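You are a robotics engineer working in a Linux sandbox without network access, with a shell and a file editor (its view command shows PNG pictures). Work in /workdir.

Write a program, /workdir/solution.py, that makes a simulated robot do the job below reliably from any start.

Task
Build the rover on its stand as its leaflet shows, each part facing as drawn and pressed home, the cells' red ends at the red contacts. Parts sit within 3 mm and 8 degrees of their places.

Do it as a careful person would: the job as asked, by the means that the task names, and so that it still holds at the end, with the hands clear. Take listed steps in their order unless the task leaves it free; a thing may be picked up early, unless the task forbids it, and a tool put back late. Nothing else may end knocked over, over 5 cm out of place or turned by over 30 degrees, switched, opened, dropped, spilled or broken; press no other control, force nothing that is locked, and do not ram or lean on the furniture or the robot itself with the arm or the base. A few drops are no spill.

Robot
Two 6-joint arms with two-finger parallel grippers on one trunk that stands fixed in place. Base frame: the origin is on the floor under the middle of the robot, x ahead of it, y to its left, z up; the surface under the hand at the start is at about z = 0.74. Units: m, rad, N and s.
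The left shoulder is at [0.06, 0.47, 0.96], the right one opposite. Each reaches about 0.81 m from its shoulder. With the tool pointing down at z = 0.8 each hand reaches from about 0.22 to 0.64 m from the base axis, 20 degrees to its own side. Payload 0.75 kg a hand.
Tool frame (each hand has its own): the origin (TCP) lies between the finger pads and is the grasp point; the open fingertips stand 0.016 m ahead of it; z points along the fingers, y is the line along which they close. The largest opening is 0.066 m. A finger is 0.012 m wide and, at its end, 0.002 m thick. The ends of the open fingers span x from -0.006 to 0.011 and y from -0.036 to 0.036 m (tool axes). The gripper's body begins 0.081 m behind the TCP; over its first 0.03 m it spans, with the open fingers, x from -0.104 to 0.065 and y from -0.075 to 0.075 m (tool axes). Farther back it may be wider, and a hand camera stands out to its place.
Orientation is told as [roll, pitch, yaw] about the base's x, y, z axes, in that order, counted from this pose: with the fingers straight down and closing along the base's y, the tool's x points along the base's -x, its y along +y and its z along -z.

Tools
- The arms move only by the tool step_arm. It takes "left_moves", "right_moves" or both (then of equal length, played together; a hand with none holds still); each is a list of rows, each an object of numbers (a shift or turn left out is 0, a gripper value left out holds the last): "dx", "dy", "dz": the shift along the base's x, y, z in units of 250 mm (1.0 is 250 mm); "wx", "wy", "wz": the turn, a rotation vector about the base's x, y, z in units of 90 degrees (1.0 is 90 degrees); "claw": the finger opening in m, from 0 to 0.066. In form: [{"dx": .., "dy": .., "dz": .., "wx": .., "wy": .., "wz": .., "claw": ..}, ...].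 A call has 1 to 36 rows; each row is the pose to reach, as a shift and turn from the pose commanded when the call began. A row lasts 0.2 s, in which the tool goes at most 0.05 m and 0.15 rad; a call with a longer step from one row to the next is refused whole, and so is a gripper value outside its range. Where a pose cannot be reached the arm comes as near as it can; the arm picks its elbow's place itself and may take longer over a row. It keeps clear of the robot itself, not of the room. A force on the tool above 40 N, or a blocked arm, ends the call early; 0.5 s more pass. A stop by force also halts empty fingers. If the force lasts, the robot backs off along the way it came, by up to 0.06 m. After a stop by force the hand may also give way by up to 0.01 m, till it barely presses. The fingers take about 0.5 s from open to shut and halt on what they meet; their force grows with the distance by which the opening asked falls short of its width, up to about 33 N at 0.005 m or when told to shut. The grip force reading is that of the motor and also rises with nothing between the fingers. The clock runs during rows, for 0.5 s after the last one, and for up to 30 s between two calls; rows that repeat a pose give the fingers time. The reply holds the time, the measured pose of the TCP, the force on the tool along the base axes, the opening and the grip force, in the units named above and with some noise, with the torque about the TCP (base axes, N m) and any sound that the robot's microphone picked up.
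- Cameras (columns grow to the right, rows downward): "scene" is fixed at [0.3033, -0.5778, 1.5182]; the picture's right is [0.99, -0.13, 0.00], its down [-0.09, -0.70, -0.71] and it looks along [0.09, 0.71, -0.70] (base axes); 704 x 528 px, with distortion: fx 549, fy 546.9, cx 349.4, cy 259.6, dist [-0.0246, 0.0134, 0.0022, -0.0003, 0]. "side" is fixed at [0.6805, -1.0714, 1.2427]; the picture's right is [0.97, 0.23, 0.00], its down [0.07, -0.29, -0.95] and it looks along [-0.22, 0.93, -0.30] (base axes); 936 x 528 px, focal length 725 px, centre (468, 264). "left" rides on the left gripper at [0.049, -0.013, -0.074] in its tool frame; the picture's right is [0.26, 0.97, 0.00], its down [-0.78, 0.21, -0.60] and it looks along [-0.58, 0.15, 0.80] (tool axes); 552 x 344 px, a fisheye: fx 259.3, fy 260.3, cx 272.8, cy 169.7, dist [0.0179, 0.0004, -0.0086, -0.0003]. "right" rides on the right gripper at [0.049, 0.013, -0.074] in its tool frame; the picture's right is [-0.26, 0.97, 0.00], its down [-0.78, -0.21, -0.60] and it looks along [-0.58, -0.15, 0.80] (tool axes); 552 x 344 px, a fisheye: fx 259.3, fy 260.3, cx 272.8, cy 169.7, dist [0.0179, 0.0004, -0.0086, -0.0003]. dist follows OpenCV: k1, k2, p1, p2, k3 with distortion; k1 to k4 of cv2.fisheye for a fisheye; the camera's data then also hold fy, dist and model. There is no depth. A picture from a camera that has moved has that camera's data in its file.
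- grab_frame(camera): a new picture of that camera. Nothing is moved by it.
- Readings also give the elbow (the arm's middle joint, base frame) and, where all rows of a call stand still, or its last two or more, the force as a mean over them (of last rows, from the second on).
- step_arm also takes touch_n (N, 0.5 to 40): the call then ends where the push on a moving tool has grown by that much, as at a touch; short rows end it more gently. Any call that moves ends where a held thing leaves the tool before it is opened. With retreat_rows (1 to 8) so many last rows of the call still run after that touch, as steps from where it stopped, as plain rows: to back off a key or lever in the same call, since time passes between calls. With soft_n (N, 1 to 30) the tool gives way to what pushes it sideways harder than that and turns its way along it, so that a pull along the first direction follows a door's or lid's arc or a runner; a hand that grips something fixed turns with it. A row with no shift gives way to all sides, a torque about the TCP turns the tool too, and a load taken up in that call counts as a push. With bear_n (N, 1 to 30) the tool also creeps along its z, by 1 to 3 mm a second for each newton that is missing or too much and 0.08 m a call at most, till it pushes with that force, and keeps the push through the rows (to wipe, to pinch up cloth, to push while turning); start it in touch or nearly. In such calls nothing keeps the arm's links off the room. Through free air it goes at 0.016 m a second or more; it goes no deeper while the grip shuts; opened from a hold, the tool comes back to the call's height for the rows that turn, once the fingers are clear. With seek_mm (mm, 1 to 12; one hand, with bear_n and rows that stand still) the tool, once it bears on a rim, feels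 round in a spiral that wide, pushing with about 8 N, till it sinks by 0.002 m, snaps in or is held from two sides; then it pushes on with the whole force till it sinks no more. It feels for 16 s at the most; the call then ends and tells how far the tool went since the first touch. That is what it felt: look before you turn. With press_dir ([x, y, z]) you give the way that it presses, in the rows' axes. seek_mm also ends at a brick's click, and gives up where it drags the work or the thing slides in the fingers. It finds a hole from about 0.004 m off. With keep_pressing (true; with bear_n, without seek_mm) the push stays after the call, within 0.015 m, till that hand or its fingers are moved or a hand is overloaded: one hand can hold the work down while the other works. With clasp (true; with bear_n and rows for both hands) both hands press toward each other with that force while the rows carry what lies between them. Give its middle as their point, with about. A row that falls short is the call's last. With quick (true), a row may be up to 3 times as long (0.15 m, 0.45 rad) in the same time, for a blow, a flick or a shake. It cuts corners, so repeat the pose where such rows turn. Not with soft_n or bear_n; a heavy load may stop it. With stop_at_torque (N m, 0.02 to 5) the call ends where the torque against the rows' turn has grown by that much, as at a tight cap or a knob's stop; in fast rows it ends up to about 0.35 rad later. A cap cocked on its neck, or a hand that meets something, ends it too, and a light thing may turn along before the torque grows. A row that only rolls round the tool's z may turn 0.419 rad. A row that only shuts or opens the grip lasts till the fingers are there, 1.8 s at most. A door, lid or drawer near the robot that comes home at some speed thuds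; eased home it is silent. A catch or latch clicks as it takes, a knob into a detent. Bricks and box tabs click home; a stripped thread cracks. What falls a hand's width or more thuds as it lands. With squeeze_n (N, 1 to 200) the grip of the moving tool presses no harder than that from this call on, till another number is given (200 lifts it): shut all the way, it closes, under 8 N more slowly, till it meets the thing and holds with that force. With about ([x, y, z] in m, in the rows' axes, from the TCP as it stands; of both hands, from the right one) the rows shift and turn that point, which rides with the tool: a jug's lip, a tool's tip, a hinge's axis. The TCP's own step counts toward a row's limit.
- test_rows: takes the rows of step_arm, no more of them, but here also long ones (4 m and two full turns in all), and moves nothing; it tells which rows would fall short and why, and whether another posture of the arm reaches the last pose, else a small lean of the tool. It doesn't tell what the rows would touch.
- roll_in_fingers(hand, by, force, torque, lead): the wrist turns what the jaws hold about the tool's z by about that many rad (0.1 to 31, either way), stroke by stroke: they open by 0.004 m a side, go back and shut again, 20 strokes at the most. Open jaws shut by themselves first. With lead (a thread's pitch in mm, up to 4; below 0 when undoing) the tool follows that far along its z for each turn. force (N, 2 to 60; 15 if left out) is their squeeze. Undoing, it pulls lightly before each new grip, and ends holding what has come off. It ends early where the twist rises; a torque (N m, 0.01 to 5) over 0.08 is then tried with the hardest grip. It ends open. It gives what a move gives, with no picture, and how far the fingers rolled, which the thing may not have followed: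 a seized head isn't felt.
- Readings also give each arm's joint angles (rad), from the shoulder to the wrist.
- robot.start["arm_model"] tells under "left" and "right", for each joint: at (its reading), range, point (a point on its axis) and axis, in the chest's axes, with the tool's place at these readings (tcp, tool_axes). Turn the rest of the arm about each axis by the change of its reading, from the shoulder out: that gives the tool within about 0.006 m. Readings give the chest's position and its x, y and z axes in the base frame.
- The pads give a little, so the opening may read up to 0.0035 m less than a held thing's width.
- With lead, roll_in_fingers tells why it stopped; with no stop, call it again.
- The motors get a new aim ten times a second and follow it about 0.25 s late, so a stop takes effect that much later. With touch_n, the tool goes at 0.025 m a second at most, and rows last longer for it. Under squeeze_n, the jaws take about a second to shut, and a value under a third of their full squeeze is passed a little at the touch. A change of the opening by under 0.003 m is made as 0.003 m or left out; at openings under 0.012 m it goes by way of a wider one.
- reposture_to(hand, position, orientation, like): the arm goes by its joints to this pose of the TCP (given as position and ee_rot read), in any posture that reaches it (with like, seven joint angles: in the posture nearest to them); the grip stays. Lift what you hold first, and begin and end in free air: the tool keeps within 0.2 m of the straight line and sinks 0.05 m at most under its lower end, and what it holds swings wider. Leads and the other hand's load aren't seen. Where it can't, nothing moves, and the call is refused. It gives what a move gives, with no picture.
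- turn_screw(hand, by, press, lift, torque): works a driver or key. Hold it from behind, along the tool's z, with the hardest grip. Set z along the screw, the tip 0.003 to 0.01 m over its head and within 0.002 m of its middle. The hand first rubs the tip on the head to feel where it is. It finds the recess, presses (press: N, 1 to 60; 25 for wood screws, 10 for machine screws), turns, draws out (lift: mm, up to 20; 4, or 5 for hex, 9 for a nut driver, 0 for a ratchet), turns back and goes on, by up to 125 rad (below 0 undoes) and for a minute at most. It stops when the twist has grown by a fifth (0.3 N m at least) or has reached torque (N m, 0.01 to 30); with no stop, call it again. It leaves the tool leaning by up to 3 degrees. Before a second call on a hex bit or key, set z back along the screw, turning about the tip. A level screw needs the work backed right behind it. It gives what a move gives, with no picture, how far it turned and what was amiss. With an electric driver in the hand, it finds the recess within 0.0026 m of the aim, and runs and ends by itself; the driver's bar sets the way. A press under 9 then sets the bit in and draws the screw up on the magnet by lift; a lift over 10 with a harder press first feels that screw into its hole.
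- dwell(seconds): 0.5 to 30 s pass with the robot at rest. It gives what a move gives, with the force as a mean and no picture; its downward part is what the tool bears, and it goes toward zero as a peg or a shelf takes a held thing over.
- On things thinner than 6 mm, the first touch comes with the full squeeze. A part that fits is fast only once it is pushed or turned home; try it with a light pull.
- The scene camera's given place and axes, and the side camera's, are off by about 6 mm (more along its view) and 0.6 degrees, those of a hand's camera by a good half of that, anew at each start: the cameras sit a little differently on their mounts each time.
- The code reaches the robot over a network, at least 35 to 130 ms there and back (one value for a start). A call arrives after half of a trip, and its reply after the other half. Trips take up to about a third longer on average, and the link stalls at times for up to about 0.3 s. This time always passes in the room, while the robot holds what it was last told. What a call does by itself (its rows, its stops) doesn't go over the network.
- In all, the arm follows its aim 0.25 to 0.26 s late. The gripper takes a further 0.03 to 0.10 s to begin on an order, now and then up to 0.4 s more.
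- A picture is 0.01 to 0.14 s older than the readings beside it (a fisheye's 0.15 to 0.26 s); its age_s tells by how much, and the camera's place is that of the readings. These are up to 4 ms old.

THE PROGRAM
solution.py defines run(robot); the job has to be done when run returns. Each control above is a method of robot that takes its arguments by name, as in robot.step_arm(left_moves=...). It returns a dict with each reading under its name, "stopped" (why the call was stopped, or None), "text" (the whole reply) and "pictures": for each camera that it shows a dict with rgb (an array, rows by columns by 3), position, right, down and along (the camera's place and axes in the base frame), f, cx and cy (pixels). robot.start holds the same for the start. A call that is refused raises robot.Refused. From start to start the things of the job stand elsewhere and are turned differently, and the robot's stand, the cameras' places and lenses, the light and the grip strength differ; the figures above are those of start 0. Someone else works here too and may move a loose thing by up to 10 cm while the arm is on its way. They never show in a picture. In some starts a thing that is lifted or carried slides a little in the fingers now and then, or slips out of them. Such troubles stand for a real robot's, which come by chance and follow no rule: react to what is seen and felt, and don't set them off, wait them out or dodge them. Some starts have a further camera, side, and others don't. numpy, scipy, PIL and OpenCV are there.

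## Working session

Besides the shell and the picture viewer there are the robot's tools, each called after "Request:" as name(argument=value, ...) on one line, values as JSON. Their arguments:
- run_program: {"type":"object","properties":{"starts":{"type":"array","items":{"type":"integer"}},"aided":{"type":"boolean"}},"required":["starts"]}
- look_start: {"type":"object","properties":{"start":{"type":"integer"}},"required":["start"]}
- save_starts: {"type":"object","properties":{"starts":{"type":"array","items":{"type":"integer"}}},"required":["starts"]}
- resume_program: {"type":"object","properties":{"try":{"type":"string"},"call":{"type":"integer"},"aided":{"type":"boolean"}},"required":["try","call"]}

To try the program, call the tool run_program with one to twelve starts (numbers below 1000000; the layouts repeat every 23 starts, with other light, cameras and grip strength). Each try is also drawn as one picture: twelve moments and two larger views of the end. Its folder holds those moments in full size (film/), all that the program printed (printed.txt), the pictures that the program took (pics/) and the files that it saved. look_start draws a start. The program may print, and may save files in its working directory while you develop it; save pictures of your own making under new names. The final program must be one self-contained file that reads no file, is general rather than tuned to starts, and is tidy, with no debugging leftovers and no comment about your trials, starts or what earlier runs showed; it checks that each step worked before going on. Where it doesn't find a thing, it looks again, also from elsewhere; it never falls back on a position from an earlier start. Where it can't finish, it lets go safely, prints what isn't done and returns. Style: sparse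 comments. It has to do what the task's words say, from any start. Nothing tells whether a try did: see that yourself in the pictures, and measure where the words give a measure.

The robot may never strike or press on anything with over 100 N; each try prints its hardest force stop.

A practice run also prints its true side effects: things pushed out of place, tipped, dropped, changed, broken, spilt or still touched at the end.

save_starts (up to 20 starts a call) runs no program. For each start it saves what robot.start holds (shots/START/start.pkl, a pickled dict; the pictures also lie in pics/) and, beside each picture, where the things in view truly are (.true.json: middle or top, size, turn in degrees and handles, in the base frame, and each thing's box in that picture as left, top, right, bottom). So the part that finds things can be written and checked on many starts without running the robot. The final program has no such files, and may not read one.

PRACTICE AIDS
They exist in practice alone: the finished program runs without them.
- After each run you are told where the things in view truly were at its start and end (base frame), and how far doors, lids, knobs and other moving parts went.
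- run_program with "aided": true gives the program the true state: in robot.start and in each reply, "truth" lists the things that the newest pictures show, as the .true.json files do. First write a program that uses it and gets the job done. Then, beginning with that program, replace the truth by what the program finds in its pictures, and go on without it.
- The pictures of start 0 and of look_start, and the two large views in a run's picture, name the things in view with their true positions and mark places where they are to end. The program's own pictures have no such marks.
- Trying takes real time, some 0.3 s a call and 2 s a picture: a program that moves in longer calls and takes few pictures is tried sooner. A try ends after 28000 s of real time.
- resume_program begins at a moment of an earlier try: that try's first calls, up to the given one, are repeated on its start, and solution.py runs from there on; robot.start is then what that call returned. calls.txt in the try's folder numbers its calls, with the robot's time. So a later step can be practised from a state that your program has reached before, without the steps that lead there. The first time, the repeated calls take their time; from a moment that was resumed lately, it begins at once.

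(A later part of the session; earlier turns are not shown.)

```bash
cd /workdir && cat src/f_bench.py src/g_parts.py
```

```text
# ---------------------------------------------------------------- the bench

CHASSIS, FIXTURES, BENCH = Shape(chassis()), Shape(fixtures(), 2), Shape(bench(), 20)
LEAFLET, LEAFLET_FOOT, LEAFLET_LEAN = Shape(leaflet(), 5), Shape(leaflet_foot(), 10), pose(R=rot(30.5 * DEG * EY))
NEXT_STATION = Shape(next_station(), 100)
STATION = [(CHASSIS, pose()), (FIXTURES, pose()), (BENCH, pose())]
looks_of = functools.cache(Looks)


@functools.cache
def finger_shape(gap, colour="blind"):
    return Shape(fingers(gap, colour), 1 if colour == "black" else 10)


def supporter(shape, clues, edge_share=1.0):
    """A function that scores poses of a shape by the mean support of several pictures."""
    def score(Ts, spread):
        total = 0
        for clue in clues:
            faces, edges = clue.scores(looks_of(shape), Ts, spread)
            total = total + faces + edge_share * edges
        return total / len(clues)
    return score


def find_station(picture):
    """The station's pose in the base frame, and the picture posed in the station's."""
    picture = picture.posed(shifted(picture.T, (-450, 0, -740)), [(BENCH, pose())])
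    score = supporter(CHASSIS, [Clues(picture, np.zeros(3), 600)])
    Ts = np.array([pose((x, y, 0), rot(EZ * yaw * DEG)) for x in range(-120, 121, 15)
                   for y in range(-300, 301, 15) for yaw in (-15, 0, 15)])
    Ts = Ts[np.argsort(-score(Ts, 16))[:6]]
    Ts, scores = anneal(score, Ts, CHASSIS.middle, np.outer([12, 8, 5, 3, 2], (1, 1, 0.3)), np.outer([6, 4, 2, 1, 1], EZ))
    T, _, (outline,) = fit_edges(CHASSIS, Ts[0], [(picture, [])], belief(10, (0.6, 0.6, 3)), (4, 3, 2), gap=2)
    if scores[0] < 0.1 or outline.weights.mean() < 0.15:
        raise Trouble("the chassis isn't in sight")
    eye, seen = picture.T[:3, 3], apply(T, 57 * EZ)
    seen = eye + (seen - eye) * (eye[2] - 57) / (eye[2] - seen[2])
    return pose(seen + (450, 0, 683), rot(EZ * rotvec(T)[2])), picture.posed(inv(T) @ picture.T, STATION)


class Bench:
    """The two arms and what is known of the things around them."""

    def __init__(self, robot, parts):
        self.link = Link(robot)
        self.arms = [Arm(self.link, name) for name in ("left", "right")]
        self.parts, self.scene_camera, self.margin = parts, None, 45
        self.easel = [(LEAFLET, pose((170, y, 0)) @ LEAFLET_LEAN) for y in (-200, 200)]
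        self.rover, self.jolted, self.walls = pose(), False, [(NEXT_STATION, pose())]

    def other(self, arm):
        return self.arms[1 - self.arms.index(arm)]

    def bodies(self, *but):
        return [(CHASSIS, self.rover)] + STATION[1:] + self.easel + [
            (part.shape, part.T) for part in self.parts if part.T is not None and not part.holder and part not in but]

    def obstacles(self, *but):
        return self.bodies(*but) + self.walls

    def hands(self, *but):
        """The fingers and what they hold, as bodies."""
        found = []
        for arm in self.arms:
            tool = arm.tool
            found.append((finger_shape(round(arm.gap) or -2), tool))
            if arm.load and arm.load not in but:
                found.append((arm.load.shape, tool @ arm.load.grip))
        return found

    # ------------------------------------------------------------ moving

    def bulk(self, arm, q, gap=None):
        """Spheres that fill an arm's hand, forearm and load at many joint readings."""
        Ts = arm.chain.forward(q + arm.calibration.offsets)
        error = between(arm.chain.forward(q[0] + arm.calibration.offsets), arm.calibration.predict(q[0])[0])
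        Ts[:, :3, 3] += error[:3]
        groups = [hand_at(Ts, arm.gap if gap is None else gap, arm.side), arm.limb(q)]
        if arm.load:
            points = apply(arm.load.grip, arm.load.skin)
            groups.append((points @ Ts[:, :3, :3].transpose(0, 2, 1) + Ts[:, None, :3, 3], np.ones(len(points))))
        return np.concatenate([c for c, _ in groups], 1), np.concatenate([r for _, r in groups])

    def room(self, arm, q, gap=None):
        """Clearance from the bench, the things on it and the other arm."""
        centres, radii = self.bulk(arm, q, gap)
        other = self.other(arm)
        theirs, sizes = self.bulk(other, other.q[None])
        return np.min([clearance(self.obstacles(), centres, radii, self.margin + 5), arm.pedestal_room(q) - 8,
                       sphere_gap(centres, radii, theirs[0], sizes)], 0)

    def route(self, arm, goal, gap=None):
        """Joint waypoints that keep clear of everything, or None."""
        begin = arm.q
        ends = [self.room(arm, q[None], gap)[0] for q in (begin, goal)]
        lifts = [np.array([0, -a, b, 0, 0, 0]) for a, b in ((0, 0), (0.12, 0.04), (0.25, 0.15), (0.45, 0.4))]
        routes = [[begin, begin + a, goal + b, goal] for a in lifts for b in lifts]
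        routes.sort(key=lambda r: np.abs(np.diff(r, axis=0)).sum())
        for _ in range(120):
            a, b = (lifts[RANDOM.integers(4)] + RANDOM.normal(size=6) * (0.1, 0.05, 0.15, 0.1, 0.15, 0) for _ in "ab")
            middle = (begin + goal) / 2
            middle[:3] += RANDOM.random() * (arm.home[:3] - middle[:3]) + lifts[RANDOM.integers(4)][:3]
            routes.append([begin, begin + a * RANDOM.random(), middle, goal + b * RANDOM.random(), goal])
        best, fallback = -self.margin, None
        for route in routes:
            q = np.vstack([np.linspace(a, b, int((np.abs(b - a) * (40, 40, 30, 15, 15, 8)).max()) + 2) for a, b in zip(route, route[1:])])
            inner = np.array(route[1:-1])
            if (inner[:, 4] < min(0.2, begin[4])).any() or (inner[:, 2] < min(0.5, begin[2])).any() or (
                    np.abs(inner - JOINT_RANGE.mean(1)) > np.ptp(JOINT_RANGE, axis=1) / 2).any():
                continue
            tips = arm.chain.forward(q + arm.calibration.offsets)[:, :3, 3]
            way = np.r_[0, np.cumsum(length(np.diff(tips, axis=0)))]
            room = self.room(arm, q, gap)
            short = (room - np.minimum(self.margin, np.minimum(ends[0] + 0.2 * way, ends[1] + 0.2 * (way[-1] - way)) - 2)).min()
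            if arm.load:
                overhang = np.maximum(-175 - tips[:, 0], tips[:, 1] - 390)
                short = min(short, -0.03 * (overhang.max() - max(overhang[0], overhang[-1], 0) - 5))
            if short >= 0:
                return route[1:]
            if short > best and room.min() >= min(6, min(ends) - 1):
                best, fallback = short, route[1:]
        return fallback

    def travel(self, arm, goal, claw=None, pace=1.0):
        route = self.route(arm, goal, claw)
        if route is None:
            raise Trouble("no free way for the arm")
        if not arm.follow(route, pace, claw):
            raise Trouble("the arm was stopped on its way")

    @staticmethod
    def parked(arm):
        return np.abs(arm.q - arm.home)[:3].max() < 0.15

    def park(self, arm):
        if not self.parked(arm):
            self.travel(arm, np.r_[arm.home[:3], 0, arm.home[4], np.clip(arm.q[5], -1.5, 1.5)])

    # ------------------------------------------------------------ seeing

    def viewpoints(self, arm, target, distance, elevation=60, unlike=(), but=()):
        """Joint readings from which the hand's camera has a spot in view, with their costs, best first."""
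        directions = sphere_points(260)
        directions = directions[directions[:, 2] > 0.25]
        hidden = cast(self.bodies(*but), target, directions)[0] < distance
        cost = 2 * np.abs(np.arcsin(directions[:, 2]) - elevation * DEG) + 6 * hidden
        for eye in unlike:
            cost += 4 * np.maximum(1 - np.arccos(np.clip(directions @ unit(eye - target), -1, 1)) / (50 * DEG), 0)
        sight = swing((-0.36, -0.1 * arm.side, 1), EZ)
        R = np.array([swing(EZ, -d) for d in directions])[:, None] @ about(2, np.arange(16) * np.pi / 8) @ sight
        found = []
        for stretch in (1, 1.25, 1.6):
            Ts = poses((target + directions * distance * stretch)[:, None] - R @ arm.mount[:3, 3], R)
            q, strain = arm.strain(Ts)
            total = cost[:, None] + strain + 5 * (stretch - 1) + 0.5 * np.abs(q - arm.q).max(-1)
            found.append(np.c_[total.ravel(), q.reshape(-1, 6)])
        found = np.vstack(found)
        found = found[np.argsort(found[:, 0])[:np.isfinite(found[:, 0]).sum()]]
        for k in range(0, len(found), 200):
            some = found[k:k + 200]
            some = some[self.room(arm, some[:, 1:], None if arm.load else 66) > 0.7 * self.margin]
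            if len(some) > 3:
                return some[:, 1:], some[:, 0]
        return [], [np.inf]

    def go_to_view(self, arm, target, distance, **wishes):
        for q in self.viewpoints(arm, np.array(target, float), distance, **wishes)[0][:12:3]:
            route = self.route(arm, q, None if arm.load else 66)
            if route and arm.follow(route, claw=None if arm.load else 66):
                return
        raise Trouble("no place to look from")

    def posed(self, arm, picture, q, *but):
        if arm.grey is not None:
            picture.grey = arm.grey
        picture.hands = self.hands(*but)
        picture = picture.posed(arm.calibration.predict(q)[0] @ arm.mount, self.bodies(*but) + picture.hands)
        arm.grey = picture.grey
        return picture

    def look(self, arm, *but):
        """A picture from a hand; where it shows the chassis, it also teaches the arm where it is."""
        picture, q = self.link.picture(arm.name), arm.q
        self.sight_chassis(arm, self.posed(arm, picture, q), q)
        return self.posed(arm, picture, q, *but)

    def sight_chassis(self, arm, picture, q):
        tool, covariance = arm.calibration.predict(q)
        if np.linalg.norm(picture.T[:3, 3] - CHASSIS.middle) > 450:
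            return False
        lever = np.eye(6)
        lever[:3, 3:] = np.cross(np.eye(3), self.rover[:3, 3] - tool[:3, 3]).T
        covariance = lever @ covariance @ lever.T
        doubt, T = np.sqrt(np.trace(covariance[:3, :3])), self.rover
        others = [body for body in picture.bodies if body[0] is not CHASSIS]
        slide = np.diag([25.0 * self.jolted, 0, 0, 0, 0, 0])
        if doubt > 6 or self.jolted:
            score = supporter(CHASSIS, [Clues(picture.posed(picture.T, [(BENCH, pose())] + picture.hands), CHASSIS.middle, 200)])
        if doubt > 6:
            Ts = np.array([nudged(T, step) for step in RANDOM.multivariate_normal(np.zeros(6), 1.5 * covariance, 600)])
            Ts = Ts[np.argsort(-score(Ts, 16))[:6]]
            T = anneal(score, Ts, CHASSIS.middle, (10, 8, 6, 4, 3, 2, 2, 1), (4, 3, 3, 2, 2, 1.5, 1, 1), 40)[0][0]
        starts = [T]
        if self.jolted:
            Ts = np.array([shifted(T, x * EX) for x in range(-24, 25, 2)])
            starts.append(Ts[score(Ts, 3).argmax()])
        widths = (8, 5, 3, 2) if doubt > 2.5 or self.jolted else (4, 2)
        fits = [fit_edges(CHASSIS, T, [(picture, others)], np.linalg.inv(2 * covariance + 4 * slide), widths, self.rover, 4) for T in starts]
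        T, info, (outline,) = max(fits, key=lambda fit: fit[2][0].weights.sum())
        dbg_sight(arm, self, T, outline, doubt)
        if outline.weights.sum() < 60 or outline.weights.mean() < 0.25:
            return False
        if self.jolted:
            noise = np.linalg.inv(info / 4 + belief(50, 20))
            self.slid(slide[0] @ np.linalg.solve(covariance + noise + slide, between(self.rover, T)))
        arm.calibration.add(q, self.rover @ inv(T) @ tool, lever.T @ (info / 4) @ lever)
        return True

    def slid(self, distance):
        """Notes that the chassis has slid along its stand."""
        dbg("slid %.1f" % distance)
        self.jolted = False
        if abs(distance) > 0.6:
            self.rover = shifted(self.rover, distance * EX)
            for part in self.parts:
                if part.seat:
                    part.T = shifted(part.T, distance * EX)

    def overview(self):
        picture = self.link.picture("scene")
        picture.hands = self.hands()
        return picture.posed(self.scene_camera, self.bodies() + picture.hands)

    # ------------------------------------------------------------ getting ready

    def set_up(self):
        """Finds the station and the easel and calibrates both arms; gives the pictures taken."""
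        for arm in self.arms:
            arm.follow([arm.home], claw=66)
        origin, scene = find_station(self.link.picture("scene"))
        self.scene_camera = scene.T
        self.walls.append((Shape([box("blind", (PEDESTAL[0] - 300, 0), (300, 620), (600, PEDESTAL[1]))], 100), inv(origin)))
        for arm in self.arms:
            arm.set_origin(origin)
        pictures = [scene]
        for arm in self.arms:
            pictures += self.calibrate(arm)
            self.park(arm)
        self.find_easel(pictures)
        self.margin = 20
        return pictures

    def calibrate(self, arm):
        shots = []
        for x, distance, elevation in ((0, 250, 60), (-40, 220, 45), (30, 220, 60), (-30, 210, 75)):
            self.go_to_view(arm, (x, 0, 95), distance - 35, elevation=elevation, unlike=[p.T[:3, 3] for p, _ in shots])
            shots.append((self.posed(arm, self.link.picture(arm.name), arm.q), arm.q))
        self.fit_mount(arm, [picture for picture, _ in shots])
        waiting = shots
        for _ in range(2):
            waiting = [(picture, q) for picture, q in waiting if not self.sight_chassis(arm, self.posed(arm, picture, q), q)]
        if len(waiting) > 2:
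            raise Trouble(f"the {arm.name} hand can't make out the chassis")
        return [self.posed(arm, picture, q) for picture, q in shots]

    @staticmethod
    def fit_mount(arm, pictures):
        """Finds how the camera sits on the hand from the outline of the fingers."""
        views = [(picture.posed(arm.mount, []), []) for picture in pictures]
        T = fit_edges(finger_shape(66, "black"), pose(), views, belief(3, 0.3), (30, 16, 8, 4, 2), gap=4, slack=(0.02, 0.01), rim=True)[0]
        arm.mount = inv(T) @ arm.mount

    def find_easel(self, pictures):
        score = supporter(LEAFLET, [Clues(picture.posed(picture.T, STATION), np.array([300.0, 0, 130]), 700) for picture in pictures])
        Ts = np.array([pose((x, y, 0), rot(EZ * yaw * DEG)) @ LEAFLET_LEAN for x in range(150, 351, 20)
                       for y in range(-250, 251, 25) for yaw in (-20, -10, 0, 10, 20)])
        Ts = Ts[np.argsort(-score(Ts, 30))[:4]]
        T = anneal(score, Ts, np.zeros(3), np.outer([20, 12, 8, 5, 3], (1, 1, 0)), np.outer([6, 4, 2, 1, 1], EZ))[0][0]
        self.easel = [(LEAFLET, T), (LEAFLET_FOOT, T @ inv(LEAFLET_LEAN))]


# ---------------------------------------------------------------- parts

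class Kind:
    """A kind of part: its shape, telling colours, the side it lies safely on, where to pinch it and its symmetry."""

    def __init__(self, solids, keys, underside, pinches, turns=1, axis=EZ, flips=False):
        self.shape, self.keys, self.axis, self.round = Shape(solids, 0.7), keys, axis, turns > 4
        self.pinches = pinches
        shape = self.shape
        self.symmetries = np.array([pose(shape.middle, rot(axis * 2 * np.pi * k / turns) @ flip) @ pose(-shape.middle)
                                    for flip in [np.eye(3), rot(EZ * np.pi)][:1 + flips] for k in range(turns)])
        self.skin = shape.points[np.argsort(shape.lot)[:70]]
        self.corners = shape.vertices[ConvexHull(shape.vertices).vertices]
        mass = shape.halves.prod(1)
        self.centre = mass @ shape.centres / mass.sum()
        planes = hull(self.corners)[0]
        heights = -(planes[:, :3] @ self.centre + planes[:, 3])
        self.downs = np.array([n for n, h in zip(planes[:, :3], heights) if (planes[:, :3] @ n * h - heights).max() < 1e-3])
        self.rests = []
        for down in self.downs:
            if all((self.symmetries[:, :3, :3] @ down @ R[2]).min() > -0.98 for R in self.rests):
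                self.rests.append(swing(down, -EZ))
        self.lying = self.laid(swing(self.downs[np.argmax(self.downs @ underside)], -EZ), np.zeros(3))

    def grasps(self):
        return Grasps(self)

    def lowest(self, Ts):
        return (Ts[..., 2, :3] @ self.corners.T).min(-1) + Ts[..., 2, 3]

    def laid(self, R, spot, floor=0.0):
        """Poses with the given rotations, their middle over a spot and their lowest point on a floor."""
        Ts = poses(spot - R @ self.shape.middle, R)
        Ts[..., 2, 3] += floor - self.lowest(Ts)
        return Ts

    def unrest(self, Ts):
        """How far poses are from lying flat on the mat, from 0 to 1."""
        tilt = np.arccos(np.clip((-Ts[:, 2, :3] @ self.downs.T).max(1), -1, 1))
        return 1 - np.exp(-(tilt / (10 * DEG)) ** 2 - (self.lowest(Ts) / 5) ** 2)

    def gap(self, A, B):
        """Shift of the middle and turn from pose A to pose B, symmetry aside."""
        traces = np.einsum("ij,kij->k", A[:3, :3].T @ B[:3, :3], self.symmetries[:, :3, :3])
        turn = np.arccos(np.clip((traces.max() - 1) / 2, -1, 1))
        if self.round:
            cosine = (A[:3, :3] @ self.axis) @ (B[:3, :3] @ self.axis)
            turn = np.arccos(min(1, abs(cosine) if len(self.symmetries) > 24 else max(cosine, -1)))
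        return np.linalg.norm(apply(A, self.shape.middle) - apply(B, self.shape.middle)), turn

    def distinct(self, Ts, count, shift, turn):
        kept = []
        for T in Ts:
            if len(kept) < count and all((np.array(self.gap(K, T)) > (shift, turn * DEG)).any() for K in kept):
                kept.append(T)
        return np.array(kept)

    def scorer(self, pictures, spot, reach):
        clues = [Clues(picture, spot, self.shape.radius + reach) for picture in pictures]
        support = supporter(self.shape, clues, 1.0 if self.keys else 2.0)
        return lambda Ts, spread: (support(Ts, spread) - 0.12 * self.unrest(Ts)
                                   - 0.05 * np.maximum(-self.lowest(Ts) - 2 - spread / 2, 0))

    def guesses(self, score, spot, doubt, known=()):
        """Likely poses of a loose part whose middle is about doubt mm from a spot; the best comes first."""
        R = (about(2, np.arange(36) * 10 * DEG)[:, None] @ np.array(self.rests)).reshape(-1, 3, 3)
        R = np.concatenate([np.resize(R, (1300, 3, 3)), Rotation.random(900, random_state=RANDOM).as_matrix()])
        Ts = self.laid(R, spot + RANDOM.normal(size=(len(R), 3)) * doubt * 0.6)
        lift = np.maximum(spot[2] - Ts[:, 2, :3] @ self.shape.middle - Ts[:, 2, 3], 0)
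        Ts[:, 2, 3] += lift * (RANDOM.random(len(Ts)) < 0.4)
        size = max(2.5, self.shape.radius / 6)
        Ts = self.distinct(Ts[np.argsort(-score(Ts, max(size, doubt / 2)))[:200]], 14, 2.5 * size, 28)
        Ts = np.concatenate([Ts, np.reshape(known, (-1, 4, 4))])
        turn = min(14, 400 / self.shape.radius)
        Ts = anneal(score, Ts, self.shape.middle, size * np.array([1, 0.8, 0.6, 0.5]), turn * np.array([1, 0.8, 0.6, 0.5]))[0]
        return anneal(score, self.distinct(Ts, 6, size, 15), self.shape.middle, size * np.array([0.5, 0.4, 0.3, 0.2, 0.15]),
                      turn * np.array([0.5, 0.4, 0.3, 0.2, 0.15]), 36)


PAD = np.array([1.8, 0, 11.0])


class Grasps:
    """Tool poses in a part's frame that pinch it, with their widths and costs."""

    def __init__(self, kind):
        Ts, widths, costs, family = map(np.concatenate, zip(*itertools.starmap(self.pinching, kind.pinches)))
        centres, radii = hand_at(Ts, widths + 6)
        free = clearance([(kind.shape, pose())], centres, radii, 3) > 0
        self.Ts, self.widths, self.costs = Ts[free], widths[free], costs[free]
        self.family = np.unique(family[free], axis=0, return_inverse=True)[1].ravel()
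        self.laying = lying_cost(kind, self.Ts, self.widths)

    @staticmethod
    def pinching(axis, centre, half, cost):
        """Grasps across a block: from all round, at several spots and depths."""
        closing, half = np.eye(3)["xyz".index(axis)], np.array(half, float)
        u, v = np.eye(3)[closing == 0]
        spots = [np.linspace(-1, 1, n) * (h - 3) if n > 1 else [0] for h in (half @ u, half @ v) for n in [min(int(h / 5.5) * 2 + 1, 5)]]
        angle, flip, a, b, back = np.array(list(itertools.product(range(0, 360, 15), (-1, 1), *spots, (0, 1.2, 2.4, 3.6)))).T
        y, z = np.outer(flip, closing), np.outer(np.cos(angle * DEG), u) + np.outer(np.sin(angle * DEG), v)
        R = np.stack([np.cross(y, z), y, z], -1)
        pads = np.outer(a, u) + np.outer(b, v) - back[:, None] * z
        patch = np.array([(i, 0, k) for i in range(-4, 5, 2) for k in range(-4, 5, 2)]) @ R.transpose(0, 2, 1) + pads[:, None]
        overlap = np.clip((half - np.abs(patch)) / 2 + 0.5, 0, 1)[..., closing == 0].prod(2).mean(1)
        overlap /= overlap.max()
        family = np.c_[angle // 30, flip, (pads + centre + back[:, None] * z) // 14, np.abs(y)]
        found = poses(pads + centre - R @ PAD, R), np.full(len(R), 2 * half @ closing), cost + 0.12 * back + 1.5 * (1 - overlap), family
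        return [x[overlap > 0.4] for x in found]

    def best(self, costs, count):
        """Indices of the cheapest grasps that differ from each other."""
        order = np.argsort(costs)[:np.isfinite(costs).sum()]
        return order[np.sort(np.unique(self.family[order], return_index=True)[1])][:count]


def tightness(room):
    return np.where(room > 0.2, 1.5 * np.exp(-np.abs(room)), np.inf)


def lying_cost(kind, Ts, widths):
    """What it costs to set a part down on the mat, or take it from there, with each grasp."""
    centres, radii = hand_at(Ts, widths + 6)
    up = (kind.lying @ kind.symmetries)[:, 2]
    up = np.unique(up.round(3), axis=0)
    return np.min([tightness((centres @ row[:3] + row[3] - radii).min(1)) + 2 * (1 + Ts[:, :3, 2] @ row[:3]) for row in up], 0)


# A pinch is a closing axis, the middle and half sizes of the block between the fingers, and a cost.
KINDS = {
    "cell": Kind(cell(), ("lime",), -EZ, [("x", (0, 0, 9), (9, 11, 4), 0)], 24, EY),
    "wheel": Kind(wheel(), ("yellow",), EY, [("x", (0, 0, 0), (27, 8, 4), 0), ("y", (0, 0, 21), (5.4, 10, 5), 0.5)], 24, EY, True),
    "computer": Kind(computer(), ("green",), -EZ, [
        ("y", (35.5, 0, 9.1), (8.4, 15.2, 7.5), 0.3), ("x", (35.5, 0, 9.1), (8.4, 10, 7.5), 0.6),
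        ("y", (-27, 0, 5.6), (4.6, 14.7, 4), 0.5), ("x", (-27, 0, 5.6), (4.6, 10, 4), 0.5),
        ("y", (6, 0, 3.9), (5, 12.2, 2.3), 1), ("x", (6, 0, 3.9), (12.2, 5, 2.3), 1),
        ("z", (0, 22, 0.8), (25, 5, 0.8), 1), ("z", (0, -22, 0.8), (25, 5, 0.8), 1)]),
    "bumper": Kind(bumper(), ("red",), EX, [("x", (0, 0, 14), (6, 40, 6), 0), ("z", (0, 33, 14), (6, 13, 6), 0.3),
                                            ("z", (0, -33, 14), (6, 13, 6), 0.3)], 2),
    "motor board": Kind(motor_board(), ("red", "blue"), -EX, [
        ("y", (0, 0, 8.3), (12, 20, 0.8), 0.5), ("y", (-7, 0, 13.5), (4.3, 19.3, 5.2), 0.3),
        ("x", (-7, 0, 14), (4.3, 5, 4.7), 0.5), ("x", (0, 0, 8.3), (12, 14, 0.8), 0.7),
        ("z", (7, 0, 8.7), (4, 5, 1.2), 0.7), ("y", (0, 0, 3.7), (2.2, 12.5, 3.7), 0.7)]),
    "range sensor": Kind(range_sensor(), ("teal",), -EX, [
        ("y", (0, 0, 21.5), (1.2, 22.5, 10.5), 0), ("x", (-6.2, 13, 21.8), (7.4, 5.4, 5.4), 0.3),
        ("x", (-6.2, -13, 21.8), (7.4, 5.4, 5.4), 0.3), ("y", (0, 0, 5.4), (1.2, 5, 5.4), 1)]),
    "fuse": Kind(fuse(), ("pink",), EX, [("y", (0, 0, 13.5), (2.5, 9.5, 6.5), 0), ("x", (0, 0, 13.5), (2.5, 5, 6.5), 0),
                                         ("z", (0, 0, 10), (2.5, 7, 10), 1.5)], 2),
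    "heat sink": Kind(heat_sink(), ("copper",), -EZ, [("y", (0, 0, 8), (10, 10, 8), 0), ("z", (0, 0, 8), (10, 10, 8), 1)], 4),
    "lamp": Kind(lamp(), ("orange",), -EZ, [("y", (0, 0, 14), (4, 7, 6), 0), ("y", (0, 0, 4), (3, 3.5, 4), 1.5)], 24),
    "scanner": Kind(scanner(), ("white",), -EZ, [("y", (0, 0, 23), (4, 21, 11), 0), ("y", (0, 0, 6), (4, 6, 5.4), 1.5)], 24),
    "mast": Kind(mast(), (), -EX, [("y", (0, 0, 43), (5.4, 6.6, 28), 0), ("x", (0, 0, 43), (8, 5.4, 28), 0),
                                   ("y", (-2, 0, 88), (10.9, 17, 13), 0.1), ("x", (-2, 0, 98), (11, 10, 4), 0.8)]),
}


class Part:
    """T is where it lies, None while that isn't known; grip is its pose in its holder's tool frame."""

    def __init__(self, name):
        self.name, self.kind = name, KINDS[name]
        self.shape, self.skin = self.kind.shape, self.kind.skin
        self.T = self.holder = self.grip = self.width = self.seat = None
        self.views, self.dismissed, self.likeness, self.pressed = [], [], 0.0, 0

    @property
    def middle(self):
        return apply(self.T, self.shape.middle)


class Seat:
    """A part's place on the chassis: how high above it the part meets the rim and is surely in, and where to press it."""

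    def __init__(self, name, at, depth, inside, tops, push=-EZ):
        self.name, self.T, self.depth, self.inside, self.tops, self.push = name, pose(at), depth, inside, tops, push


SEATS = [Seat("cell", (x, 0, 56.5), 16, 10, [(0, 0, 18)]) for x in (24.0, -9.8)]
SEATS += [Seat("fuse", (63.6, -28.8, 56.4), 7, 4.2, [(0, 0, 20)])]
SEATS += [Seat("lamp", (-58.55, y, 55.4), 8, 4.8, [(0, 0, 24)]) for y in (-30.75, 30.75)]
SEATS += [Seat("computer", (7.1, 0, 81.5), 6, 2.8, [(6, 0, 2.4), (-12, 0, 1.6)]),
          Seat("heat sink", (13.1, 0, 83.9), 4, 1.8, [(0, 0, 16)]),
          Seat("motor board", (-19.9, 0, 83.6), 7.5, 4.3, [(1, 0, 9.1), (-4.5, 5, 18.7), (-4.5, -5, 18.7)]),
          Seat("scanner", (86.6, 0, 65.5), 12, 8, [(-2, 0, 36)]),
          Seat("bumper", (-104.25, 0, 55.05), 8, 4.8, [(0, 0, 20)]),
          Seat("range sensor", (-81.4, 0, 58.4), 11, 7, [(0, 0, 32)]),
          Seat("mast", (-55.55, 0, 56.45), 12, 8, [(0, 0, 102)])]
SEATS += [Seat("wheel", (x, side * 56.7, 40.7), 12, 7, [(0, side * 8, 7)], -side * EY) for side in (-1, 1) for x in (59.0, -44.5)]
RACKED = {"cell": [pose((x, 159.8, 4)) for x in (-75.7, -115.7)], "wheel": [pose((92.2, 171 + 46 * k, 31)) for k in range(4)]}
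```

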